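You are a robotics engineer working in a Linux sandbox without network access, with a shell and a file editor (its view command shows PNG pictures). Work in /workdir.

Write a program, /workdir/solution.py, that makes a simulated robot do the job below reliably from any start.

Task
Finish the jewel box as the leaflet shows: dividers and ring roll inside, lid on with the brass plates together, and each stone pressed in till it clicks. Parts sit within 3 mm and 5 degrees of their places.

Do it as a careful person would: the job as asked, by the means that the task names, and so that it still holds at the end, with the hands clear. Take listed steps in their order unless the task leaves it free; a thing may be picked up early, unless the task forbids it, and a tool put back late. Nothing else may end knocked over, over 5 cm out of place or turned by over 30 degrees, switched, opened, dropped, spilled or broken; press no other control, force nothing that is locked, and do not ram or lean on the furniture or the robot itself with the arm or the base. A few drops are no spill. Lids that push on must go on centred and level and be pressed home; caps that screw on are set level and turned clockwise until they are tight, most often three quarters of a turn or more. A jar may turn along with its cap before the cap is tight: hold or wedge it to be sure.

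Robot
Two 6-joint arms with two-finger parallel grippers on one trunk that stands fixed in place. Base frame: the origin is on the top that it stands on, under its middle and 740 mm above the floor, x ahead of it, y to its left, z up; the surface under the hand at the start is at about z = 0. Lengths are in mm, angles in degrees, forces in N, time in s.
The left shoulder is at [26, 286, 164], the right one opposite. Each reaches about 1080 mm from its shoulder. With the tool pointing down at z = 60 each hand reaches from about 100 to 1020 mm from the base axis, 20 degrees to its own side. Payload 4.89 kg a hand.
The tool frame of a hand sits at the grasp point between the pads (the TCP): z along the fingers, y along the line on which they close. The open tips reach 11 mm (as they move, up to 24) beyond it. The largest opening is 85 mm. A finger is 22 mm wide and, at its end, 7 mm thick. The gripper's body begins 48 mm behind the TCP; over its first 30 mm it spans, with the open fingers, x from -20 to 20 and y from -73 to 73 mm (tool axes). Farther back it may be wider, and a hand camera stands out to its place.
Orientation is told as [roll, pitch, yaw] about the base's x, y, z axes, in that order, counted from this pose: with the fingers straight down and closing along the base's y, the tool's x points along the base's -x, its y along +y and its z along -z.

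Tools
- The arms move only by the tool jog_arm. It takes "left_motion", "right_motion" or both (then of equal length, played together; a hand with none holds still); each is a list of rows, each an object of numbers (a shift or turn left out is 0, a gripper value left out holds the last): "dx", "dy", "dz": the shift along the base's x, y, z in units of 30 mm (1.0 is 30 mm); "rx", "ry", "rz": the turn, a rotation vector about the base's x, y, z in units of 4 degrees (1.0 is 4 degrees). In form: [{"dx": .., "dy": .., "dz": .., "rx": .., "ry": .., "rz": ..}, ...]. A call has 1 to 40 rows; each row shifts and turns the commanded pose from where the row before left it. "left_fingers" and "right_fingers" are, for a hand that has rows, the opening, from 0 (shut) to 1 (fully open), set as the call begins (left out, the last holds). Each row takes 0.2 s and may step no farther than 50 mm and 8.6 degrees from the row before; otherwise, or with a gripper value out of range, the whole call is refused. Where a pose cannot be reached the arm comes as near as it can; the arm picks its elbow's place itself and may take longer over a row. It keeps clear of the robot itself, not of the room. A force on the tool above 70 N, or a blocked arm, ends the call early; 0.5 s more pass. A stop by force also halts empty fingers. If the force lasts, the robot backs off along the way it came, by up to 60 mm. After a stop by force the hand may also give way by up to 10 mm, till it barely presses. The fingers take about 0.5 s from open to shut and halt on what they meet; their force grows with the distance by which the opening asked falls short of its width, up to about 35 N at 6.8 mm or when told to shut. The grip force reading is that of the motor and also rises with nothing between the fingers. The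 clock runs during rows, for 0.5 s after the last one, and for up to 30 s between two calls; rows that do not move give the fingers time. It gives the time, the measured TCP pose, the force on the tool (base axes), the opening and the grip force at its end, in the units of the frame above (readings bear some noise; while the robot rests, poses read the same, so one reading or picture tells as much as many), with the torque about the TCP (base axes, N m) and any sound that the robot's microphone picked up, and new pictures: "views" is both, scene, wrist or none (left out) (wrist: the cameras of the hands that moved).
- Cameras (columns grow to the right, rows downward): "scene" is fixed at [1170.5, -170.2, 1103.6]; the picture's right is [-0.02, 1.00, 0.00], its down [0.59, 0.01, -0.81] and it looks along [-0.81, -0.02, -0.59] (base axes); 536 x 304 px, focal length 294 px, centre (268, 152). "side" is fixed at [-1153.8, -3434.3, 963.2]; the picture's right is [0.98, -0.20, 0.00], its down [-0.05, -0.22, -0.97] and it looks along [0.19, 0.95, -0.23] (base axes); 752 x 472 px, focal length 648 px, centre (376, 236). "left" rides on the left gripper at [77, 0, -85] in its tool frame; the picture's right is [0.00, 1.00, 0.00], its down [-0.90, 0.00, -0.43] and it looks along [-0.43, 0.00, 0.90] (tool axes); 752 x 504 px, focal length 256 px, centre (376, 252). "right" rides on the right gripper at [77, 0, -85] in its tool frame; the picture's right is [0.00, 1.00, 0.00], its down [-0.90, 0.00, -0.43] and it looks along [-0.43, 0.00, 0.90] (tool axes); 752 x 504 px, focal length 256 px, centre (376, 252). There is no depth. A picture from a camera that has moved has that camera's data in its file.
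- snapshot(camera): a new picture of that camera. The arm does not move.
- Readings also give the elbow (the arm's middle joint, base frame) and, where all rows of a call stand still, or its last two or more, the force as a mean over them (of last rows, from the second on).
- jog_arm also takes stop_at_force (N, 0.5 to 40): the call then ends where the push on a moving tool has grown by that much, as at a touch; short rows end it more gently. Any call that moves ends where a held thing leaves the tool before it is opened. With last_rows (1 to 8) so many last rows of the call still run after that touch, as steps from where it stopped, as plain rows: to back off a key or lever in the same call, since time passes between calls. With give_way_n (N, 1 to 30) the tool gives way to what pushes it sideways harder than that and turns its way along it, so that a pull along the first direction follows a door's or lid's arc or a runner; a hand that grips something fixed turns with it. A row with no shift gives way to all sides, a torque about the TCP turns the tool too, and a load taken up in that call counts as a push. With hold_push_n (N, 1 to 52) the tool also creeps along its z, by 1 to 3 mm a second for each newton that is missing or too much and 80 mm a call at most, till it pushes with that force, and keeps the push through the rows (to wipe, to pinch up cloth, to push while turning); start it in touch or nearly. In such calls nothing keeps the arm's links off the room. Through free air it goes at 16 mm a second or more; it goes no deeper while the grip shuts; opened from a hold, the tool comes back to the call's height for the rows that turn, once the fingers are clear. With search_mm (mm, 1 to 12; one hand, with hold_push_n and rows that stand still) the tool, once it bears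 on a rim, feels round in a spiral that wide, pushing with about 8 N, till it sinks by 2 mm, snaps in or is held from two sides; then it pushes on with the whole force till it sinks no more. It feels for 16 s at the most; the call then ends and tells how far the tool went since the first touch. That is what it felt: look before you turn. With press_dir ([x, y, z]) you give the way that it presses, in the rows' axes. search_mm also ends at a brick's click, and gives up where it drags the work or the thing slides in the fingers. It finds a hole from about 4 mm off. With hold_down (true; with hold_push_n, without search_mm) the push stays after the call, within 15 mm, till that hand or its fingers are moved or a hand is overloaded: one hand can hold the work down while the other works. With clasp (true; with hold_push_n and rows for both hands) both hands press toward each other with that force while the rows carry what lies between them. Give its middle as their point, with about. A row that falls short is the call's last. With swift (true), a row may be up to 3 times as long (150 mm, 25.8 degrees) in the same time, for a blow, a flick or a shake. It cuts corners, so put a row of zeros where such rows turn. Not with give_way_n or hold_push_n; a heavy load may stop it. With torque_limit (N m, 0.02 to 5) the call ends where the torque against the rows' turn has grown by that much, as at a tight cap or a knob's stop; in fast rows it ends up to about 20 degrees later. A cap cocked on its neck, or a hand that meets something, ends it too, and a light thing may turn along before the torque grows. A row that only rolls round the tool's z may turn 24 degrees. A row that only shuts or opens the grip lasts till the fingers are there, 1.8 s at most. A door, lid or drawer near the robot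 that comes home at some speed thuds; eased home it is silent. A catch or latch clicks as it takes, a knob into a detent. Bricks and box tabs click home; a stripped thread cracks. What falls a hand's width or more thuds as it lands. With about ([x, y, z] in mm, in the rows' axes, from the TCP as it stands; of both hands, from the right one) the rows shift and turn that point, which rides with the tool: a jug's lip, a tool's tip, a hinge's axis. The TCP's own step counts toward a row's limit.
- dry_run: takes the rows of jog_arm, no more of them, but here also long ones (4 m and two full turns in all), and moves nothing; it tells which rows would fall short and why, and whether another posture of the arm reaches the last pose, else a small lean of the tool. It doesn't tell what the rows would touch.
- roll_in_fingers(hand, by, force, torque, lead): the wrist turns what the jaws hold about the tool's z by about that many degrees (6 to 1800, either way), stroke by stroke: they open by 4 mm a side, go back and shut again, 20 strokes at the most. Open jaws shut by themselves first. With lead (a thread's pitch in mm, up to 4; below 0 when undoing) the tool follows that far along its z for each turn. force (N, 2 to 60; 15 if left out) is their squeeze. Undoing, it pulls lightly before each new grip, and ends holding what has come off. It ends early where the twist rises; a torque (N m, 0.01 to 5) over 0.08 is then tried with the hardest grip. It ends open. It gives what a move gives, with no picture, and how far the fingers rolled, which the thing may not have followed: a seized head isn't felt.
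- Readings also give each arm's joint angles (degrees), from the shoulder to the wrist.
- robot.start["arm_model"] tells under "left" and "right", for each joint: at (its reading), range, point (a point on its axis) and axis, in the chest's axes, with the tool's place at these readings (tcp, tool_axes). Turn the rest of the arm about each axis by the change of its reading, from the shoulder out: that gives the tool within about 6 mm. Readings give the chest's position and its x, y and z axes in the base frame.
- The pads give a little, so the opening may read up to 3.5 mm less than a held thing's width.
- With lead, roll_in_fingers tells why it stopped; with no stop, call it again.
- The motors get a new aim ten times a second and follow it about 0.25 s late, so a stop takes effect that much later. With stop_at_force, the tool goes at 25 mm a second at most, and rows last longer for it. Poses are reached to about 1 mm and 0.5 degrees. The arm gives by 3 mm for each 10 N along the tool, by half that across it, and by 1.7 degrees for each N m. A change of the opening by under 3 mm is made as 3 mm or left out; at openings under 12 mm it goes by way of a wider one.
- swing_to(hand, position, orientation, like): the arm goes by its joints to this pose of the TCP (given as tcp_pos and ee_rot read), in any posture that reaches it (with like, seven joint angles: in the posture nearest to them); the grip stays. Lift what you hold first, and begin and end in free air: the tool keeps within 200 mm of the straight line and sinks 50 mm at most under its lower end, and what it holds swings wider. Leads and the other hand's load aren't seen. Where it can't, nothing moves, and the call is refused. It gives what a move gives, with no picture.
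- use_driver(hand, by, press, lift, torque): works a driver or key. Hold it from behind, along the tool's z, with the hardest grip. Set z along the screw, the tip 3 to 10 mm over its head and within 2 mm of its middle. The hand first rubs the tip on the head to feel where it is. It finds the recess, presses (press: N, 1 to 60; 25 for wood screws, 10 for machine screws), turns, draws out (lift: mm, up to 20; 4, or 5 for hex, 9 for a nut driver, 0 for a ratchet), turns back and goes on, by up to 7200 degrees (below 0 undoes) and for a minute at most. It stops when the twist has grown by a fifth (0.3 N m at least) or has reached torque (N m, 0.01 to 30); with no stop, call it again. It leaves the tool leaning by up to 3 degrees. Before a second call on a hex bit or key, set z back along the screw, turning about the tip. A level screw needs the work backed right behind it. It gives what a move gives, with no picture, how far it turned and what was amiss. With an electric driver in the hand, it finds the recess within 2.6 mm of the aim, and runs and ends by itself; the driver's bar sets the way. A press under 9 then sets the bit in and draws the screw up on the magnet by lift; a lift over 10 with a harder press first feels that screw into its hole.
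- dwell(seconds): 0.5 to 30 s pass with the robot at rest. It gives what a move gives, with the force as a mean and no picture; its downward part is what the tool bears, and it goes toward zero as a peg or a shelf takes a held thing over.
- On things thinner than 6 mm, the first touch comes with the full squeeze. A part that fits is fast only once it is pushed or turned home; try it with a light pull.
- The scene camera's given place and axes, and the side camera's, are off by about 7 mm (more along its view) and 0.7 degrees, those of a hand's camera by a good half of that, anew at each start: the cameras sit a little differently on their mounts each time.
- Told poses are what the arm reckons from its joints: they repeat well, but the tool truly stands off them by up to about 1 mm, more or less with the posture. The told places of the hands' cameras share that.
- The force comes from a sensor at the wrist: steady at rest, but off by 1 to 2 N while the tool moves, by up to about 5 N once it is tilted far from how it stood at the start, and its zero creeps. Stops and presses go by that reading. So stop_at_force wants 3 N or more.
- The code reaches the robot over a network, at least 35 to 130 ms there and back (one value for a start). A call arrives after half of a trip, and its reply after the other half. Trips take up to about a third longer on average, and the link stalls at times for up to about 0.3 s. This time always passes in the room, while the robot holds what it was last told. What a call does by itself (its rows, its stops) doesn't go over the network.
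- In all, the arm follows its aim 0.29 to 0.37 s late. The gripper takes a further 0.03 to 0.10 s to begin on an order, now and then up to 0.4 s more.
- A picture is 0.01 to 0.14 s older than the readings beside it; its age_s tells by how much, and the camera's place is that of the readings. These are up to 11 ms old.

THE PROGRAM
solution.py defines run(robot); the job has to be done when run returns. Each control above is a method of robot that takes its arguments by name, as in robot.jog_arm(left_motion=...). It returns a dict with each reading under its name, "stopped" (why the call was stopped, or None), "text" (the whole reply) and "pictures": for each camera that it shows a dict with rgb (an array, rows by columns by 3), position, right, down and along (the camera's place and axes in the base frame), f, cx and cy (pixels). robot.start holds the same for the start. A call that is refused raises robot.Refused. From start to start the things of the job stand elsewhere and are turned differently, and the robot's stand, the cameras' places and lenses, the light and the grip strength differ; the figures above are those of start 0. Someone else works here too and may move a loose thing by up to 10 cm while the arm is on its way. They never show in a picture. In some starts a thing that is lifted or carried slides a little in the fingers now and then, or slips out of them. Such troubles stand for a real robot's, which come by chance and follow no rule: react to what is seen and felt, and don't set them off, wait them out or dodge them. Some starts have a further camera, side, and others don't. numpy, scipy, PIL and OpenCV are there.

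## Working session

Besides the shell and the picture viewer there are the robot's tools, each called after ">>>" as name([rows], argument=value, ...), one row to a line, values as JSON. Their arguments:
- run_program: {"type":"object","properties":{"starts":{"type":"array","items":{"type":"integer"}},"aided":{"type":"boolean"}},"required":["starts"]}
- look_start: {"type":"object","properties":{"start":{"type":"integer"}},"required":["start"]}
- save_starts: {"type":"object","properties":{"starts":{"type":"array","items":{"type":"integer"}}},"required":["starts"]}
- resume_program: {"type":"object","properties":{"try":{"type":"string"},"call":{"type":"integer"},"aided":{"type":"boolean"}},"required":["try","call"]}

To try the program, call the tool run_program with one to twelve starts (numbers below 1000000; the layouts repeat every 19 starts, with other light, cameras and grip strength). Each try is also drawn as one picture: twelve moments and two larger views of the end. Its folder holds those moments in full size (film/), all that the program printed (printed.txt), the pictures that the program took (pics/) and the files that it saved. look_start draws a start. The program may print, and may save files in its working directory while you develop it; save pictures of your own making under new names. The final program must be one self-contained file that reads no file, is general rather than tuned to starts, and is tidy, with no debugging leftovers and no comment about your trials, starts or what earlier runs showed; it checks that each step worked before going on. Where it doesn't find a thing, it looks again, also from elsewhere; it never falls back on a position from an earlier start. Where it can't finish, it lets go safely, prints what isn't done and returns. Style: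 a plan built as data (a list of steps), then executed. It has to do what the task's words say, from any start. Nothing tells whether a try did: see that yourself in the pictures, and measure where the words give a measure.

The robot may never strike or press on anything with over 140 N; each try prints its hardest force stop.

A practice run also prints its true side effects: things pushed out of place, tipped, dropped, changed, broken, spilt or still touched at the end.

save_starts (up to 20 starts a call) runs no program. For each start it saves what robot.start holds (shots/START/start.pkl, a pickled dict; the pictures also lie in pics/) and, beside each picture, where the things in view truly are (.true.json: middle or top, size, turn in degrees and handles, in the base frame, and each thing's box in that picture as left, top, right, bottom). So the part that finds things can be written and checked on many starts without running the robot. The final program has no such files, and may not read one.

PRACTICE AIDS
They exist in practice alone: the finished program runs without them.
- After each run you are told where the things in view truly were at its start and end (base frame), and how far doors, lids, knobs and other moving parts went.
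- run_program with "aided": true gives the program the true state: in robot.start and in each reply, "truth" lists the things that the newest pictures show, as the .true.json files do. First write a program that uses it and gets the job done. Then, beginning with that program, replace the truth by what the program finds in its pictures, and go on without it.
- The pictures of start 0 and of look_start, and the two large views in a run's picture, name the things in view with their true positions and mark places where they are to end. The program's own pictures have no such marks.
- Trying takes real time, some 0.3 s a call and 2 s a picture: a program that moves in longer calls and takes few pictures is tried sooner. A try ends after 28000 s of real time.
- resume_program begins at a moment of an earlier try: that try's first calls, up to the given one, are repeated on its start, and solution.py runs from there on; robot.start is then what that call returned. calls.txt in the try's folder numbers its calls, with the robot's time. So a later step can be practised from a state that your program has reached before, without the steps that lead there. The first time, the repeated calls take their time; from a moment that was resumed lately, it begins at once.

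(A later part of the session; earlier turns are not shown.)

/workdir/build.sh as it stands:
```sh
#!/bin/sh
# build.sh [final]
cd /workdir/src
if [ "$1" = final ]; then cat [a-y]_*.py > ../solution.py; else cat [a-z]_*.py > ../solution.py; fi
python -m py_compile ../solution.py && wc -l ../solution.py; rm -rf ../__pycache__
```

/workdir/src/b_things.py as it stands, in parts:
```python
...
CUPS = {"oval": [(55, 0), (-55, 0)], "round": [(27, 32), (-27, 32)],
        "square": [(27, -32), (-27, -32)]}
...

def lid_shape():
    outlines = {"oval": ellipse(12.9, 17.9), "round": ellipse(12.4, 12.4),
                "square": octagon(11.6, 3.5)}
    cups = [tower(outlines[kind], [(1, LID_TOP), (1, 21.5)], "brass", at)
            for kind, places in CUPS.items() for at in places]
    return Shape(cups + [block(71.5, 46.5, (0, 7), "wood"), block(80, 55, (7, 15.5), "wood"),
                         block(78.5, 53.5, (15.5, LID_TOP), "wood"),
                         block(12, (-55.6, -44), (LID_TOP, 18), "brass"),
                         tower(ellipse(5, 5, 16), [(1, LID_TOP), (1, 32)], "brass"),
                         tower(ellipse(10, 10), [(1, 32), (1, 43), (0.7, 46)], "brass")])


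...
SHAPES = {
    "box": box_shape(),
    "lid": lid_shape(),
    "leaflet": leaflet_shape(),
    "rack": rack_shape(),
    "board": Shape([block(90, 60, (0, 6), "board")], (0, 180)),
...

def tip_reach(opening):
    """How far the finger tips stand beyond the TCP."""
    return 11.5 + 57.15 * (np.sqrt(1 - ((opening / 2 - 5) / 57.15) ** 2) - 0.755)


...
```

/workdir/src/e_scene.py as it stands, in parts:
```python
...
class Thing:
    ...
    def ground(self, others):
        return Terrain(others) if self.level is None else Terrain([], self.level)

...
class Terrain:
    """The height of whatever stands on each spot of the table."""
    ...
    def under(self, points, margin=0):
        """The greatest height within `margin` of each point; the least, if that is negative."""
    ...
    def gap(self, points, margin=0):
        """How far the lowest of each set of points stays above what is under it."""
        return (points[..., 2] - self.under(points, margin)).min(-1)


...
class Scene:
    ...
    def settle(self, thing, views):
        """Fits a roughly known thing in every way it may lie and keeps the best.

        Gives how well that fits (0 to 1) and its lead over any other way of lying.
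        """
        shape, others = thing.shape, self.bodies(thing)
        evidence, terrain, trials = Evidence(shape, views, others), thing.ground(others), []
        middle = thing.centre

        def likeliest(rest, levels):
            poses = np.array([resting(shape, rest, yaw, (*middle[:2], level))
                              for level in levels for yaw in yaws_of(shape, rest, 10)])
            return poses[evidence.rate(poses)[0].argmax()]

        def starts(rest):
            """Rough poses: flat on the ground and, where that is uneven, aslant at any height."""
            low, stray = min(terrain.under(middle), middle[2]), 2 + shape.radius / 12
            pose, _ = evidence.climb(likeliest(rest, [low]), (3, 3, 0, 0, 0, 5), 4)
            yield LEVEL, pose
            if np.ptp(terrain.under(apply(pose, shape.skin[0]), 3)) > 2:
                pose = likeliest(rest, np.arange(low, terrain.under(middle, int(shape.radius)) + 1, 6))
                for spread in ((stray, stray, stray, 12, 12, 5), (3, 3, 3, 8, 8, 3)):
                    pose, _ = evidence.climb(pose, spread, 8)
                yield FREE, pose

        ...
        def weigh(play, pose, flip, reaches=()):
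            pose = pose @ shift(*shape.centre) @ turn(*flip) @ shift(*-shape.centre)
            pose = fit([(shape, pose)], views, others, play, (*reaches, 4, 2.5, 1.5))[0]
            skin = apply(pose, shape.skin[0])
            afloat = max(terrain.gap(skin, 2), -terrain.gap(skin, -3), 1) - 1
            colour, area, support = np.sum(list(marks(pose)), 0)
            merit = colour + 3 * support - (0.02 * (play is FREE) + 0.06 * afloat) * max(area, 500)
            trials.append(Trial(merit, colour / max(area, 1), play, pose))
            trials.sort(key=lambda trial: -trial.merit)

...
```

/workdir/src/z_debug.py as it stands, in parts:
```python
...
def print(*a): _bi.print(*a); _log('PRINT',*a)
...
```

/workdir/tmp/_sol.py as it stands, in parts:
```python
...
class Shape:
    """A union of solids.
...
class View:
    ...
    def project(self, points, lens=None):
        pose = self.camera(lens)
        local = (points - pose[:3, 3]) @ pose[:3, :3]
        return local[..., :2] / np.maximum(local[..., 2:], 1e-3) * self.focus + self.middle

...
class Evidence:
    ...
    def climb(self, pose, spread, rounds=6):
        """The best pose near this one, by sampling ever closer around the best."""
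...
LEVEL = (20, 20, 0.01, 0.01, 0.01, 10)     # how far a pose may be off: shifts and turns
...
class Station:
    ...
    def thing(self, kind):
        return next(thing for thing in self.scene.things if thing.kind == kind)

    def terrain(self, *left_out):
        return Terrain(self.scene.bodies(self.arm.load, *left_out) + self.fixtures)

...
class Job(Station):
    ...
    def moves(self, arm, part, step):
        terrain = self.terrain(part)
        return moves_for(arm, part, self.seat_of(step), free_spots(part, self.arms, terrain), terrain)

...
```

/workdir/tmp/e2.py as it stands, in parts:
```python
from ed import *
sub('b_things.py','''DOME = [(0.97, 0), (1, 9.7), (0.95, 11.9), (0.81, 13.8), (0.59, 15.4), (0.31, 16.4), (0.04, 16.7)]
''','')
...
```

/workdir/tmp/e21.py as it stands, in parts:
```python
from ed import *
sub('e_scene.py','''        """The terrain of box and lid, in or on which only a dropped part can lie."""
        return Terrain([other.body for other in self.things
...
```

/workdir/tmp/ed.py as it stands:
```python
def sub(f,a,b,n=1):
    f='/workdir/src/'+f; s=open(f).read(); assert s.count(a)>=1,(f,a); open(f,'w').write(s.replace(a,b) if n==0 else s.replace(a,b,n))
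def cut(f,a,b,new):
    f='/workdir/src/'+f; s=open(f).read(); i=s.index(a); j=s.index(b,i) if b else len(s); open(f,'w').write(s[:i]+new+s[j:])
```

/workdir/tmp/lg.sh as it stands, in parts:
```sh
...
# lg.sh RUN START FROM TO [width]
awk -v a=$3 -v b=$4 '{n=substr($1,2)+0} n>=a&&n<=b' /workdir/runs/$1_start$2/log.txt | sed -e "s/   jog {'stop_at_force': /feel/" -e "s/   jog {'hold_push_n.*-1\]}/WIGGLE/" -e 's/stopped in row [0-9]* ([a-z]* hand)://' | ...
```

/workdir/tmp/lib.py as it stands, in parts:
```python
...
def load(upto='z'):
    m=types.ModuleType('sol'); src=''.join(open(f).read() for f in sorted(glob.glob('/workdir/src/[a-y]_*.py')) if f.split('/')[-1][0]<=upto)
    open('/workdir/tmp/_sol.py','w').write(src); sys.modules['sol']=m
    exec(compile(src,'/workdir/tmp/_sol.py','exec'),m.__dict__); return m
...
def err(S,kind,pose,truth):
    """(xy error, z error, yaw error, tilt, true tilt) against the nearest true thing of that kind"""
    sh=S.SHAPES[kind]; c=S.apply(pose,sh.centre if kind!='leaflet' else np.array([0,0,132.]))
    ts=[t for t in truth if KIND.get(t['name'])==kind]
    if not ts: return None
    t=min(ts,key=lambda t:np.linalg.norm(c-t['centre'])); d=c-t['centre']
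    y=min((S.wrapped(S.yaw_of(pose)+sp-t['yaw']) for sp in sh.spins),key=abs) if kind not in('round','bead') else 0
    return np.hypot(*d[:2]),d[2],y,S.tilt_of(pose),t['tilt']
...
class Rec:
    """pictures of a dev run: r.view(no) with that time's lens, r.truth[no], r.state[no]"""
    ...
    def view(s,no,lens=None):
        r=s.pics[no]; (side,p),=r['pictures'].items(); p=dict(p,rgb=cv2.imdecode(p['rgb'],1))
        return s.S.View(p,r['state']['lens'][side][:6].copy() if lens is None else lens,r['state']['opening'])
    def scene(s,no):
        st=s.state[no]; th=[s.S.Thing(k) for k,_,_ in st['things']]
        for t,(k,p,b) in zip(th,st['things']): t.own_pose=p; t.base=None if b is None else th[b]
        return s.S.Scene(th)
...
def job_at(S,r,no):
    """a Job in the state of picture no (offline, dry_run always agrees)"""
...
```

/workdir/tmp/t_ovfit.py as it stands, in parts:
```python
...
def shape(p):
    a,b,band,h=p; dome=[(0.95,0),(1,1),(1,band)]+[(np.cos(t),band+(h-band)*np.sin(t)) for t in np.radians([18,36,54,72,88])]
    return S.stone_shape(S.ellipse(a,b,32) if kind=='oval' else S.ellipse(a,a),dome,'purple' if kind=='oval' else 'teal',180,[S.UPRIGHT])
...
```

```bash
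cd /workdir/tmp; cat > t_cup.py <<'EOF'
from lib import *
S=load()
for run,kind,seqs in (((26,300),'square',[(53,54,55,56),(60,61),(64,65)]),((22,7),'round',[(85,86)]),((22,7),'oval',[(67,68)]),((22,7),'square',[(100,101)]),((24,16),'round',[(89,90)]),((24,0),'round',[(99,100)]),((24,0),'square',[(120,121)])):
    r=Rec(S,run)
    for seq in seqs:
        j=job_at(S,r,seq[0]); vs=[r.view(n) for n in seq]
        parts=[t for t in j.scene.things if t.kind==kind and t.pose is not None and t.base is None]
        part=min(parts,key=lambda t:np.linalg.norm(vs[0].project(t.centre)-vs[0].middle)); part.taken_from.append(0)
        step=next(s for s in S.PLAN if s.kind==kind)
        for k in range(1,len(seq)+1):
            t0=time.process_time(); q,lead=j.scene.settle(part,vs[:k]); t=time.process_time()-t0
            print(run,kind,seq[:k],f'q{q:.2f} lead{lead:.0f}',np.round(err(S,kind,part.pose,r.truth[seq[k-1]]),1).tolist(),f'{t:.1f}s',[next(j.moves(a,part,step),None) is not None for a in j.arms] if k==len(seq) else '',flush=True)
EOF
export OMP_NUM_THREADS=1; python t_cup.py > o1.txt; cat > e23.py <<'EOF'
from ed import *
sub('b_things.py','''

def tip_reach(''','''BARE_LID = Shape(SHAPES["lid"].solids[sum(map(len, CUPS.values())):])    # without its hollow cups


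def tip_reach(''')
sub('b_things.py','''}

BARE_LID''' if 0 else 'BARE_LID = ','BARE_LID = ')
sub('e_scene.py','''        middle = thing.centre

        def likeliest''','''        middle, floor = thing.centre, terrain
        if thing.kind in CUPS:       # it may have sunk into a cup
            floor = Terrain([(BARE_LID if body is SHAPES["lid"] else body, at) for body, at in others])

        def likeliest''')
sub('e_scene.py','''            low, stray = min(terrain.under(middle), middle[2]), 2 + shape.radius / 12
            pose, _ = evidence.climb(likeliest(rest, [low]), (3, 3, 0, 0, 0, 5), 4)
            yield LEVEL, pose
''','''            stray = 2 + shape.radius / 12
            for low in sorted({min(ground.under(middle), middle[2]) for ground in (terrain, floor)})[::-1]:
                pose, _ = evidence.climb(likeliest(rest, [low]), (3, 3, 0, 0, 0, 5), 4)
                yield LEVEL, pose
''')
sub('e_scene.py','-terrain.gap(skin, -3), 1)','-floor.gap(skin, -3), 1)')
EOF
python e23.py; sed -n 78,88p ../src/b_things.py; python t_cup.py > o2.txt; paste -d'\n' o1.txt o2.txt
```

```text
    "long divider": divider_shape(71.5, CROSSING, (12.5, 25)),
    "short divider": divider_shape(46.5, 0, (0, 12.5)),
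    "ring roll": roll_shape(),
    "oval": stone_shape(ellipse(10.8, 15.8, 32), dome(8.8, 16.8), "purple", 180),
    "round": stone_shape(ellipse(10.15, 10.15), dome(9.1, 16.4), "teal", 15),
    "square": stone_shape(octagon(9.5, 3.1), [(0.95, 0), (1, 1), (1, 9.5), (0.61, 14)], "orange", 90),
}
BARE_LID = Shape(SHAPES["lid"].solids[sum(map(len, CUPS.values())):])    # without its hollow cups


def tip_reach(opening):
(26, 300) square (53,) q0.97 lead126 [0.8, 3.7, -10.8, 90.0, 90.0] 0.5s 
(26, 300) square (53,) q0.97 lead126 [0.8, 3.7, -10.8, 90.0, 90.0] 0.6s 
(26, 300) square (53, 54) q0.71 lead21 [1.1, 1.2, 34.0, 0.0, 90.0] 0.4s 
(26, 300) square (53, 54) q0.99 lead156 [1.2, -0.8, -15.7, 90.0, 90.0] 0.6s 
(26, 300) square (53, 54, 55) q0.79 lead58 [0.9, 1.2, 30.3, 0.0, 90.0] 0.5s 
(26, 300) square (53, 54, 55) q0.99 lead92 [0.6, -0.8, 30.8, 90.0, 90.0] 0.9s 
(26, 300) square (53, 54, 55, 56) q0.81 lead199 [0.9, 1.2, 30.3, 0.0, 90.0] 0.7s [True, True]
(26, 300) square (53, 54, 55, 56) q0.98 lead322 [0.8, -0.8, -20.8, 90.0, 90.0] 1.1s [True, True]
(26, 300) square (60,) q0.98 lead152 [1.0, 3.7, -10.9, 90.0, 90.0] 0.3s 
(26, 300) square (60,) q0.98 lead152 [1.0, 3.7, -10.9, 90.0, 90.0] 0.4s 
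(26, 300) square (60, 61) q0.86 lead113 [1.0, 3.7, -38.7, 90.0, 90.0] 0.4s [True, True]
(26, 300) square (60, 61) q0.99 lead300 [1.7, -0.8, -11.0, 90.0, 90.0] 0.7s [True, True]
(26, 300) square (64,) q0.80 lead5 [0.6, 0.2, 28.6, 0.0, 105.0] 0.2s 
(26, 300) square (64,) q0.79 lead31 [1.5, -4.3, 26.3, 180.0, 105.0] 0.4s 
(26, 300) square (64, 65) q0.83 lead153 [1.1, 0.2, 40.2, 180.0, 105.0] 0.4s [True, True]
(26, 300) square (64, 65) q0.83 lead228 [1.1, 0.2, 41.4, 180.0, 105.0] 0.6s [True, True]
(22, 7) round (85,) q0.76 lead2 [1.7, 0.2, 0.0, 0.0, 0.0] 0.3s 
(22, 7) round (85,) q0.76 lead2 [1.7, 0.2, 0.0, 0.0, 0.0] 0.3s 
(22, 7) round (85, 86) q0.59 lead26 [0.4, 2.2, 0.0, 90.0, 0.0] 0.3s [True, True]
(22, 7) round (85, 86) q0.59 lead26 [0.4, 2.2, 0.0, 90.0, 0.0] 0.3s [True, True]
(22, 7) oval (67,) q0.96 lead148 [1.5, 0.4, 5.7, 180.0, 144.0] 0.3s 
(22, 7) oval (67,) q0.96 lead148 [1.5, 0.4, 5.7, 180.0, 144.0] 0.3s 
(22, 7) oval (67, 68) q0.82 lead192 [1.6, 0.4, 6.9, 180.0, 144.0] 0.3s [True, True]
(22, 7) oval (67, 68) q0.82 lead192 [1.6, 0.4, 6.9, 180.0, 144.0] 0.4s [True, True]
(22, 7) square (100,) q0.60 lead41 [0.5, -0.0, -3.1, 0.0, 0.0] 0.2s 
(22, 7) square (100,) q0.60 lead41 [0.5, -0.0, -3.1, 0.0, 0.0] 0.2s 
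(22, 7) square (100, 101) q0.42 lead149 [1.0, 0.0, -1.9, 0.0, 0.0] 0.3s [True, True]
(22, 7) square (100, 101) q0.42 lead149 [1.0, 0.0, -1.9, 0.0, 0.0] 0.3s [True, True]
(24, 16) round (89,) q0.96 lead47 [1.3, 2.9, 0.0, 147.2, 143.0] 0.7s 
(24, 16) round (89,) q0.96 lead47 [1.3, 2.9, 0.0, 147.2, 143.0] 0.7s 
(24, 16) round (89, 90) q0.93 lead31 [1.1, 3.5, 0.0, 39.5, 143.0] 1.0s [True, True]
(24, 16) round (89, 90) q0.93 lead31 [1.1, 3.5, 0.0, 39.5, 143.0] 1.0s [True, True]
(24, 0) round (99,) q0.86 lead174 [0.5, -0.8, 0.0, 90.0, 90.0] 0.3s 
(24, 0) round (99,) q0.86 lead174 [0.5, -0.8, 0.0, 90.0, 90.0] 0.3s 
(24, 0) round (99, 100) q0.86 lead264 [0.5, -0.8, 0.0, 90.0, 90.0] 0.4s [True, True]
(24, 0) round (99, 100) q0.86 lead264 [0.5, -0.8, 0.0, 90.0, 90.0] 0.4s [True, True]
(24, 0) square (120,) q0.93 lead6 [0.4, 1.1, 0.4, 174.8, 0.0] 0.6s 
(24, 0) square (120,) q0.93 lead6 [0.4, 1.1, 0.4, 174.8, 0.0] 0.6s 
(24, 0) square (120, 121) q0.90 lead300 [0.3, 1.4, 0.5, 2.0, 0.0] 0.9s [False, False]
(24, 0) square (120, 121) q0.90 lead300 [0.3, 1.4, 0.5, 2.0, 0.0] 0.9s [False, False]
```

```bash
cd /workdir/tmp; cat > e24.py <<'EOF'
from ed import *
sub('b_things.py','BARE_LID = Shape(SHAPES["lid"].solids[sum(map(len, CUPS.values())):])    # without its hollow cups','BARE_LID = lid_shape({})     # what is left of the lid without its cups, which are hollow')
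sub('b_things.py','def lid_shape():','def lid_shape(settings):')
sub('b_things.py','for kind, places in CUPS.items() for at in places]','for kind, places in settings.items() for at in places]')
sub('b_things.py','"lid": lid_shape(),','"lid": lid_shape(CUPS),')
EOF
python e24.py; cd ..; ./build.sh; awk 'length>110{print FILENAME": "FNR": "length}' src/[a-y]_*.py; cd tmp; OMP_NUM_THREADS=1 python t_cup.py | head -4
```

```text
2107 ../solution.py
(26, 300) square (53,) q0.97 lead126 [0.8, 3.7, -10.8, 90.0, 90.0] 0.7s 
(26, 300) square (53, 54) q0.99 lead156 [1.2, -0.8, -15.7, 90.0, 90.0] 0.7s 
(26, 300) square (53, 54, 55) q0.99 lead92 [0.6, -0.8, 30.8, 90.0, 90.0] 0.9s 
(26, 300) square (53, 54, 55, 56) q0.98 lead322 [0.8, -0.8, -20.8, 90.0, 90.0] 1.1s [True, True]Traceback (most recent call last):
  File "/workdir/tmp/t_cup.py", line 12, in <module>
    print(run,kind,seq[:k],f'q{q:.2f} lead{lead:.0f}',np.round(err(S,kind,part.pose,r.truth[seq[k-1]]),1).tolist(),f'{t:.1f}s',[next(j.moves(a,part,step),None) is not None for a in j.arms] if k==len(seq) else '',flush=True)
    ~~~~~^^^^^^^^^^^^^^^^^^^^^^^^^^^^^^^^^^^^^^^^^^^^^^^^^^^^^^^^^^^^^^^^^^^^^^^^^^^^^^^^^^^^^^^^^^^^^^^^^^^^^^^^^^^^^^^^^^^^^^^^^^^^^^^^^^^^^^^^^^^^^^^^^^^^^^^^^^^^^^^^^^^^^^^^^^^^^^^^^^^^^^^^^^^^^^^^^^^^^^^^^^^^^^^^^^^^^^
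BrokenPipeError: [Errno 32] Broken pipe
Exception ignored on flushing sys.stdout:
BrokenPipeError: [Errno 32] Broken pipe
```

>>> run_program(starts=[310,311,312,313,314,320], aided=true)

```text
start 310: the program ran to its end; ended at 440 s after 305 calls; force stops 0; side effects: none; picture: runs/027_start310/film.png
truly, at the start (base frame, mm): jewel box middle [415.0, 44.0, 21.0], turned -82.0 degrees; short divider middle [353.0, 246.0, 17.0], turned -68.0 degrees; long divider middle [401.0, 265.0, 17.0], turned -68.0 degrees; ring roll middle [318.0, 429.0, 12.0], turned 75.0 degrees; jewel box lid middle [449.0, -158.0, 23.0], turned 85.0 degrees; round stone middle [306.0, 56.0, 8.0], turned -114.0 degrees; square stone middle [309.0, 162.0, 7.0], turned -37.0 degrees; leaflet middle [613.0, 158.0, 133.0], turned -89.0 degrees; divider rack middle [377.0, 255.0, 6.0], turned -68.0 degrees
truly, at the end (base frame, mm): jewel box middle [415.0, 44.0, 21.0], turned -82.0 degrees; short divider middle [413.0, 66.0, 21.0], turned 8.0 degrees; long divider middle [415.0, 43.0, 21.0], turned -82.0 degrees; ring roll middle [444.0, 20.0, 20.0], turned -83.0 degrees; jewel box lid middle [415.0, 43.0, 58.0], turned -82.0 degrees; oval stone middle [407.0, 98.0, 60.0], turned -82.0 degrees; oval stone middle [422.0, -11.0, 60.0], turned 98.0 degrees; round stone middle [443.0, 74.0, 60.0], turned 84.0 degrees; round stone middle [450.0, 21.0, 60.0], turned -99.0 degrees; square stone middle [379.0, 66.0, 59.0], turned 8.0 degrees; square stone middle [387.0, 12.0, 59.0], turned -82.0 degrees
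The box is finished.

start 311: the program ran to its end; ended at 481 s after 338 calls; force stops 0; side effects: none; picture: runs/027_start311/film.png
truly, at the start (base frame, mm): jewel box middle [195.0, -28.0, 21.0], turned 4.0 degrees; short divider middle [385.0, 218.0, 17.0], turned -94.0 degrees; long divider middle [436.0, 214.0, 17.0], turned -94.0 degrees; ring roll middle [258.0, 228.0, 12.0], turned 105.0 degrees; jewel box lid middle [417.0, -270.0, 23.0], turned -81.0 degrees; oval stone middle [348.0, -130.0, 8.0], turned 1.0 degrees; oval stone middle [282.0, -357.0, 14.0], turned 122.0 degrees; round stone middle [324.0, -42.0, 8.0], turned -9.0 degrees; round stone middle [481.0, 20.0, 8.0], turned -172.0 degrees; square stone middle [179.0, -210.0, 7.0], turned 37.0 degrees; leaflet middle [617.0, -20.0, 133.0], turned -90.0 degrees; scrap tray middle [415.0, -640.0, 11.0], turned -90.0 degrees; divider rack middle [410.0, 216.0, 6.0], turned -94.0 degrees; candle cup middle [355.0, -840.0, 189.0], turned -90.0 degrees; drip pan middle [355.0, -840.0, 170.0], turned -90.0 degrees; leaflet middle [617.0, -840.0, 133.0], turned -90.0 degrees
truly, at the end (base frame, mm): jewel box middle [195.0, -29.0, 21.0], turned 5.0 degrees; long divider middle [195.0, -29.0, 21.0], turned 5.0 degrees; ring roll middle [220.0, -1.0, 20.0], turned -175.0 degrees; jewel box lid middle [196.0, -28.0, 58.0], turned 5.0 degrees; oval stone middle [251.0, -24.0, 60.0], turned 5.0 degrees; oval stone middle [141.0, -33.0, 60.0], turned -175.0 degrees; round stone middle [220.0, 6.0, 60.0], turned -13.0 degrees; round stone middle [167.0, 1.0, 60.0], turned 164.0 degrees; square stone middle [226.0, -58.0, 59.0], turned 5.0 degrees; square stone middle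 [172.0, -63.0, 59.0], turned 5.0 degrees
lid: the fingers missed the lid
The box is finished.

start 312: the program ran to its end; ended at 508 s after 346 calls; force stops 0; side effects: none; picture: runs/027_start312/film.png
truly, at the start (base frame, mm): jewel box middle [384.0, 87.0, 21.0], turned -11.0 degrees; short divider middle [390.0, 278.0, 17.0], turned -58.0 degrees; long divider middle [434.0, 306.0, 17.0], turned -58.0 degrees; ring roll middle [154.0, 264.0, 12.0], turned 113.0 degrees; jewel box lid middle [411.0, -188.0, 23.0], turned -88.0 degrees; oval stone middle [329.0, 188.0, 8.0], turned -98.0 degrees; oval stone middle [169.0, -299.0, 8.0], turned -52.0 degrees; round stone middle [112.0, 62.0, 8.0], turned -55.0 degrees; round stone middle [220.0, 89.0, 8.0], turned 154.0 degrees; square stone middle [210.0, -29.0, 7.0], turned 134.0 degrees; square stone middle [389.0, -64.0, 7.0], turned 126.0 degrees; leaflet middle [608.0, 35.0, 133.0], turned -91.0 degrees; divider rack middle [412.0, 292.0, 6.0], turned -58.0 degrees; stone board middle [273.0, -190.0, 3.0], turned -90.0 degrees
truly, at the end (base frame, mm): jewel box middle [384.0, 87.0, 21.0], turned -11.0 degrees; short divider middle [363.0, 91.0, 21.0], turned -101.0 degrees; long divider middle [385.0, 86.0, 21.0], turned -10.0 degrees; ring roll middle [415.0, 107.0, 20.0], turned -11.0 degrees; jewel box lid middle [384.0, 86.0, 58.0], turned -10.0 degrees; oval stone middle [438.0, 76.0, 60.0], turned 171.0 degrees; oval stone middle [330.0, 96.0, 60.0], turned -11.0 degrees; round stone middle [363.0, 123.0, 60.0], turned -18.0 degrees; round stone middle [416.0, 113.0, 60.0], turned 168.0 degrees; square stone middle [352.0, 60.0, 59.0], turned 169.0 degrees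; square stone middle [405.0, 50.0, 59.0], turned 170.0 degrees; divider rack middle [413.0, 292.0, 6.0], turned -58.0 degrees
lid: the lid has slid in the fingers
The box is finished.

start 313: the program ran to its end; ended at 427 s after 311 calls; force stops 0; side effects: none; picture: runs/027_start313/film.png
truly, at the start (base frame, mm): jewel box middle [366.0, 76.0, 21.0], turned 171.0 degrees; short divider middle [341.0, 245.0, 17.0], turned -87.0 degrees; long divider middle [393.0, 248.0, 17.0], turned -87.0 degrees; ring roll middle [161.0, 147.0, 12.0], turned -12.0 degrees; jewel box lid middle [428.0, -250.0, 23.0], turned -100.0 degrees; oval stone middle [353.0, -29.0, 8.0], turned -12.0 degrees; oval stone middle [135.0, -136.0, 12.0], turned -83.0 degrees; round stone middle [329.0, -74.0, 8.0], turned -170.0 degrees; round stone middle [295.0, -24.0, 8.0], turned 151.0 degrees; square stone middle [224.0, 10.0, 7.0], turned -18.0 degrees; square stone middle [126.0, 39.0, 7.0], turned -119.0 degrees; leaflet middle [617.0, 30.0, 133.0], turned -90.0 degrees; divider rack middle [367.0, 246.0, 6.0], turned -87.0 degrees; stone board middle [203.0, -184.0, 3.0], turned -85.0 degrees; scrap tray middle [415.0, -590.0, 11.0], turned -90.0 degrees
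truly, at the end (base frame, mm): jewel box middle [367.0, 76.0, 21.0], turned 171.0 degrees; short divider middle [389.0, 73.0, 21.0], turned -99.0 degrees; long divider middle [367.0, 76.0, 21.0], turned 172.0 degrees; ring roll middle [335.0, 55.0, 20.0], turned -9.0 degrees; jewel box lid middle [367.0, 75.0, 58.0], turned 172.0 degrees; oval stone middle [312.0, 84.0, 60.0], turned -6.0 degrees; oval stone middle [421.0, 67.0, 60.0], turned -8.0 degrees; round stone middle [389.0, 40.0, 60.0], turned -151.0 degrees; round stone middle [335.0, 48.0, 60.0], turned 161.0 degrees; square stone middle [344.0, 111.0, 59.0], turned -9.0 degrees; square stone middle [398.0, 103.0, 59.0], turned -99.0 degrees
The box is finished.

start 314: the program ran to its end; ended at 856 s after 681 calls; force stops 0; side effects: none; picture: runs/027_start314/film.png
truly, at the start (base frame, mm): jewel box middle [170.0, 86.0, 21.0], turned 21.0 degrees; short divider middle [363.0, 221.0, 17.0], turned -75.0 degrees; long divider middle [413.0, 235.0, 17.0], turned -75.0 degrees; ring roll middle [230.0, 267.0, 12.0], turned 41.0 degrees; jewel box lid middle [342.0, 33.0, 23.0], turned -91.0 degrees; oval stone middle [458.0, -153.0, 8.0], turned 129.0 degrees; oval stone middle [351.0, -295.0, 11.0], turned 156.0 degrees; round stone middle [237.0, -266.0, 11.0], turned -42.0 degrees; square stone middle [377.0, -382.0, 7.0], turned 94.0 degrees; square stone middle [205.0, -54.0, 7.0], turned -128.0 degrees; leaflet middle [611.0, -65.0, 133.0], turned -88.0 degrees; divider rack middle [388.0, 228.0, 6.0], turned -75.0 degrees
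truly, at the end (base frame, mm): jewel box middle [170.0, 86.0, 21.0], turned 21.0 degrees; short divider middle [149.0, 78.0, 21.0], turned -69.0 degrees; long divider middle [549.0, 300.0, 71.0], turned -165.0 degrees; ring roll middle [230.0, 267.0, 12.0], turned 41.0 degrees; jewel box lid middle [342.0, 33.0, 23.0], turned -91.0 degrees; oval stone middle [458.0, -153.0, 8.0], turned 129.0 degrees; oval stone middle [351.0, -295.0, 11.0], turned 156.0 degrees; round stone middle [237.0, -266.0, 11.0], turned -42.0 degrees; square stone middle [205.0, -54.0, 7.0], turned -128.0 degrees
long divider: the long divider slipped out of the fingers
long divider: the fingers missed the long divider
long divider: the long divider is not in the rack
long divider: the long divider is not in the rack
long divider: the long divider is not in the rack
long divider: the long divider is not in the rack
long divider: the long divider is not in the rack
long divider: the long divider is not in the rack
long divider: the long divider or the box is not to be seen
long divider: the long divider is not in the rack
long divider: the long divider is not in the rack
long divider: the long divider is not in the rack
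long divider: the long divider is not in the rack
long divider: the long divider is not in the rack
long divider: the fingers missed the long divider
long divider: the fingers missed the long divider
long divider: the long divider is not in the rack
long divider: the long divider or the box is not to be seen
long divider: the fingers missed the long divider
Not done: long divider, ring roll, lid, oval, oval, round, round, square, square

start 320: the program ran to its end; ended at 504 s after 355 calls; force stops 0; side effects: none; picture: runs/027_start320/film.png
truly, at the start (base frame, mm): jewel box middle [247.0, 65.0, 21.0], turned -93.0 degrees; short divider middle [359.0, 161.0, 17.0], turned -81.0 degrees; long divider middle [411.0, 169.0, 17.0], turned -81.0 degrees; ring roll middle [87.0, 265.0, 12.0], turned -73.0 degrees; jewel box lid middle [380.0, -319.0, 23.0], turned 83.0 degrees; round stone middle [353.0, -83.0, 8.0], turned -53.0 degrees; round stone middle [393.0, 42.0, 8.0], turned -4.0 degrees; leaflet middle [565.0, -91.0, 133.0], turned -89.0 degrees; divider rack middle [385.0, 165.0, 6.0], turned -81.0 degrees
truly, at the end (base frame, mm): jewel box middle [247.0, 65.0, 21.0], turned -94.0 degrees; short divider middle [248.0, 86.0, 21.0], turned -5.0 degrees; long divider middle [247.0, 65.0, 21.0], turned -94.0 degrees; jewel box lid middle [247.0, 66.0, 58.0], turned -94.0 degrees; oval stone middle [243.0, 11.0, 60.0], turned -95.0 degrees; round stone middle [277.0, 36.0, 60.0], turned 2.0 degrees; square stone middle [213.0, 41.0, 59.0], turned 175.0 degrees; candle cup middle [305.0, -840.0, 189.0], turned -90.0 degrees; scrap tray middle [365.0, -640.0, 11.0], turned -90.0 degrees; drip pan middle [305.0,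 -840.0, 170.0], turned -90.0 degrees; purple cone bead middle [305.0, -840.0, 153.0], turned -90.0 degrees; leaflet middle [567.0, -840.0, 133.0], turned -90.0 degrees; cracked bead middle [235.0, -680.0, 15.0], turned -90.0 degrees
The box is finished.
```

```bash
cd /workdir/tmp; python chk.py 027; grep -v "^$" ../runs/027_start314/log.txt | sed -e "s/   jog {'stop_at_force': /feel/" | cut -c1-180 | sed -n 14,110p
```

```text
start310 short:1.1,0 long:1.0,0 ring:1.3,1 lid:0.0,0 oval:0.6,0 round:0.2,0/0.8,0 square:0.2,0
start311 short:0.9,0 long:0.0,0 ring:1.1,0 lid:1.0,0 oval:1.4,0/0.8,0 round:0.9,0/0.9,0 square:1.4,0
start312 short:0.6,0 long:1.4,1 ring:0.6,0 lid:1.0,1 oval:0.5,2/1.5,0 round:0.8,0/0.7,0 square:0.7,1
start313 short:0.5,0 long:0.0,1 ring:2.0,0 lid:1.4,1 oval:0.9,3/0.5,1 round:0.7,0/0.7,0 square:1.6,0
start314 short:0.5,0 long: ring: lid: oval: round: square:
start320 short:1.1,1 long:0.0,0 ring:0.2,1 lid:1.0,0 oval:1.6,1/0.9,1 round:0.4,0/0.2,0 square:0.7,1
[27 p8 t42] settle board v4 [0.59  inf] [307.6, -190.8, 3.0] y89.3 T0.0 ERR [2.6, 1.2, 0.0] y0.3 trueT0
[27 p8 t42] settle rack v4 [0.86  inf] [388.4, 228.0, 6.0] y105.5 T0.0 ERR [0.4, 0.0, 0.0] y0.5 trueT0
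[27 p8 t42] find_in_rack long divider v4 True [413.6, 235.2, 16.5] y105.6 T0.5 ERR [0.6, 0.2, -0.5] y-179.4 trueT0
[27 p8 t42] find_in_rack short divider v4 True [363.2, 221.1, 16.7] y105.6 T0.2 ERR [0.2, 0.1, -0.3] y0.6 trueT0
[30 p9 t54] refit rack 0.73 [388.1, 228.4, 6.0] y105.6 T0.0 ERR [0.1, 0.4, 0.0] y0.6 trueT0
[30 p9 t54] find_in_rack long divider v1 True [413.7, 235.5, 16.7] y105.6 T0.4 ERR [0.7, 0.5, -0.3] y-179.4 trueT0
[30 p9 t54] find_in_rack short divider v1 True [363.5, 221.3, 16.5] y105.5 T0.4 ERR [0.5, 0.3, -0.5] y0.5 trueT0
[32 p9 t54] choose_move short divider left cost 3 final True open 24 tooltilt 0
[34 p10 t58] refit short divider 0.87 [363.6, 221.3, 16.5] y105.5 T0.4 ERR [0.6, 0.3, -0.5] y0.5 trueT0
[35 p10 t61] feel8} [363.9, 221.2, 40.4] F [-0.2, 0.1, 0.7] w 23.5   
[40 p11 t68] has_slid short divider  w5.9 held: [150.9, 78.5, 68.6] y111.1 T0.3 ERR [0.9, -0.5, 0.6] y0.1 trueT0
[40 p11 t68] refit box 0.75 [171.2, 85.9, 21.1] y20.9 T0.0 ERR [1.2, -0.1, 0.1] y-0.1 trueT0
[45 p11 t78] feel5} [150.0, 77.6, 44.3] F [0.4, -0.1, 1.0] w 5.9 stopped in row 24 (left hand): TOUCH  
[50 p12 t84] refit box 0.81 [171.2, 86.1, 21.0] y20.9 T0.0 ERR [1.2, 0.1, -0.0] y-0.1 trueT0
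[50 p12 t84] refit short divider 0.76 [150.0, 78.3, 20.7] y110.8 T0.1 ERR [1.0, 0.3, -0.3] y-0.2 trueT0
[50 p12 t84] sits short divider True [0.7 0.1]
[50 p12 t84] perform short divider True ==========
[53 p13 t88] refit rack 0.75 [388.2, 228.8, 6.0] y105.5 T0.0 ERR [0.2, 0.8, 0.0] y0.5 trueT0
[53 p13 t88] find_in_rack long divider v1 True [413.6, 235.8, 16.6] y105.5 T0.2 ERR [0.6, 0.8, -0.4] y-179.5 trueT0
[56 p14 t90] refit rack 0.8 [388.4, 228.7, 6.0] y105.5 T0.0 ERR [0.4, 0.7, 0.0] y0.5 trueT0
[56 p14 t90] find_in_rack long divider v2 True [413.8, 235.5, 16.4] y105.5 T0.4 ERR [0.8, 0.5, -0.6] y-179.5 trueT0
[58 p14 t90] choose_move long divider left cost 15 final True open 24 tooltilt 0
[60 p15 t94] refit long divider 0.88 [413.7, 235.9, 16.4] y-74.5 T0.4 ERR [0.7, 0.9, -0.6] y0.5 trueT0
[62 p15 t99] feel8} [418.0, 221.9, 40.6] F [0.0, -0.1, -0.1] w 24.0   
[66 p15 t103]    jog {} [373.5, 197.4, 112.0] F [0.9, 0.2, -0.3] w 0.0 stopped in row 6 (left hand): the held thing left the tool; the commanded pose is now the measured one  
[66 p15 t103] PRINT long divider: the long divider slipped out of the fingers
[69 p16 t105] find long divider v1 False None
[72 p17 t108] find long divider v2 False None
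[75 p18 t114] find long divider v3 False None
[88 p22 t129] find bead v4 False None
[88 p22 t129] find_in_rack long divider v4 True [409.9, 248.3, 16.5] y105.5 T0.0 ERR [13.9, 22.3, 1.5] y179.5 trueT90
[91 p23 t133] refit rack 0.65 [389.4, 228.9, 6.1] y105.3 T0.0 ERR [1.4, 0.9, 0.1] y0.3 trueT0
[91 p23 t133] find_in_rack long divider v1 True [417.1, 227.9, 16.5] y105.3 T0.4 ERR [21.1, 1.9, 1.5] y179.3 trueT90
[94 p24 t135] refit rack 0.66 [389.1, 228.8, 6.1] y105.4 T0.0 ERR [1.1, 0.8, 0.1] y0.4 trueT0
[94 p24 t135] find_in_rack long divider v2 True [417.3, 226.8, 17.1] y105.4 T0.7 ERR [21.3, 0.8, 2.1] y179.4 trueT90
[97 p25 t141] refit rack 0.72 [388.9, 228.7, 6.3] y105.5 T0.0 ERR [0.9, 0.7, 0.3] y0.5 trueT0
[97 p25 t141] find_in_rack long divider v3 True [414.8, 232.9, 17.8] y105.8 T0.1 ERR [18.8, 6.9, 2.8] y179.8 trueT90
[100 p26 t143] refit rack 0.75 [389.1, 228.8, 6.3] y105.4 T0.0 ERR [1.1, 0.8, 0.3] y0.4 trueT0
[100 p26 t143] find_in_rack long divider v4 True [414.3, 237.7, 17.1] y105.5 T0.6 ERR [18.3, 11.7, 2.1] y179.5 trueT90
[102 p26 t143] choose_move long divider left cost 15 final True open 24 tooltilt 1
[104 p27 t148] refit long divider 0.37 [413.7, 237.8, 17.1] y-74.0 T0.6 ERR [17.7, 11.8, 2.1] y0.0 trueT90
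[106 p27 t152] feel8} [418.0, 223.3, 41.9] F [0.0, 0.4, 0.7] w 24.3   
[113 p27 t163] PRINT long divider: the fingers missed the long divider
[116 p28 t165] find long divider v1 False None
[119 p29 t167] find long divider v2 False None
[122 p30 t173] find long divider v3 False None
[129 p32 t183] find bead v2 False None
[129 p32 t183] find_in_rack long divider v2 False None
[129 p32 t183] find long divider v2 False None
[142 p36 t197] find bead v4 False None
[142 p36 t197] find_in_rack long divider v4 True [364.8, 219.4, 17.0] y105.5 T0.5 ERR [-30.2, -6.6, 2.0] y179.5 trueT90
[145 p37 t201] refit rack 0.59 [388.4, 227.9, 6.3] y105.3 T0.0 ERR [0.4, -0.1, 0.3] y0.3 trueT0
[145 p37 t201] find_in_rack long divider v1 True [366.0, 211.9, 16.8] y105.3 T0.3 ERR [-29.0, -14.1, 1.8] y179.3 trueT90
[148 p38 t203] refit rack 0.69 [388.8, 228.1, 6.1] y105.4 T0.0 ERR [0.8, 0.1, 0.1] y0.4 trueT0
[148 p38 t203] find_in_rack long divider v2 False None
[148 p38 t203] PRINT long divider: the long divider is not in the rack
[151 p39 t206] find long divider v1 False None
[154 p40 t208] find long divider v2 False None
[157 p41 t214] find long divider v3 False None
[170 p45 t230] find bead v4 False None
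[170 p45 t230] find_in_rack long divider v4 True [360.3, 234.1, 16.5] y105.3 T0.4 ERR [-34.7, 8.1, 1.5] y179.3 trueT90
[173 p46 t233] refit rack 0.68 [388.8, 228.3, 6.1] y105.4 T0.0 ERR [0.8, 0.3, 0.1] y0.4 trueT0
[173 p46 t233] find_in_rack long divider v1 True [367.1, 209.2, 16.7] y105.4 T2.5 ERR [-27.9, -16.8, 1.7] y179.4 trueT90
[176 p47 t235] refit rack 0.72 [388.8, 228.3, 6.0] y105.4 T0.0 ERR [0.8, 0.3, -0.0] y0.4 trueT0
[176 p47 t235] find_in_rack long divider v2 False None
[176 p47 t235] PRINT long divider: the long divider is not in the rack
[179 p48 t238] find long divider v1 False None
[182 p49 t240] find long divider v2 False None
[185 p50 t246] find long divider v3 False None
[198 p54 t263] find bead v4 False None
[198 p54 t263] find_in_rack long divider v4 True [359.5, 237.3, 16.5] y105.4 T0.2 ERR [-35.5, 11.3, 1.5] y179.4 trueT90
[201 p55 t266] refit rack 0.72 [388.9, 228.2, 6.0] y105.2 T0.0 ERR [0.9, 0.2, -0.0] y0.2 trueT0
[201 p55 t266] find_in_rack long divider v1 True [364.5, 219.0, 16.5] y105.3 T2.4 ERR [-30.5, -7.0, 1.5] y179.3 trueT90
[204 p56 t269] refit rack 0.73 [389.0, 228.2, 6.0] y105.3 T0.0 ERR [1.0, 0.2, 0.0] y0.3 trueT0
[204 p56 t269] find_in_rack long divider v2 False None
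[204 p56 t269] PRINT long divider: the long divider is not in the rack
[207 p57 t272] find long divider v1 False None
[210 p58 t274] find long divider v2 False None
[213 p59 t280] find long divider v3 False None
[220 p61 t289] find bead v2 False None
[220 p61 t289] find_in_rack long divider v2 False None
[220 p61 t289] find long divider v2 False None
[233 p65 t303] find bead v4 False None
[233 p65 t303] find_in_rack long divider v4 True [365.8, 216.3, 16.5] y105.4 T0.1 ERR [-29.2, -9.7, 1.5] y179.4 trueT90
[236 p66 t306] refit rack 0.57 [388.3, 228.1, 6.0] y105.3 T0.0 ERR [0.3, 0.1, 0.0] y0.3 trueT0
[236 p66 t306] find_in_rack long divider v1 True [364.7, 215.5, 16.5] y105.3 T0.2 ERR [-30.3, -10.5, 1.5] y179.3 trueT90
[239 p67 t309] refit rack 0.72 [388.9, 228.3, 5.8] y105.4 T0.0 ERR [0.9, 0.3, -0.2] y0.4 trueT0
[239 p67 t309] find_in_rack long divider v2 False None
[239 p67 t309] PRINT long divider: the long divider is not in the rack
[242 p68 t312] find long divider v1 False None
[245 p69 t314] find long divider v2 False None
[248 p70 t320] find long divider v3 False None
[261 p74 t336] find bead v4 False None
[261 p74 t336] find_in_rack long divider v4 True [361.9, 228.6, 16.3] y105.4 T0.4 ERR [-33.1, 2.6, 1.3] y179.4 trueT90
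[264 p75 t339] refit rack 0.72 [389.0, 228.2, 5.9] y105.3 T0.0 ERR [1.0, 0.2, -0.1] y0.3 trueT0
[264 p75 t339] find_in_rack long divider v1 True [367.1, 209.6, 16.4] y105.3 T2.5 ERR [-27.9, -16.4, 1.4] y179.3 trueT90
[267 p76 t341] refit rack 0.71 [389.0, 228.2, 5.7] y105.3 T0.0 ERR [1.0, 0.2, -0.3] y0.3 trueT0
```

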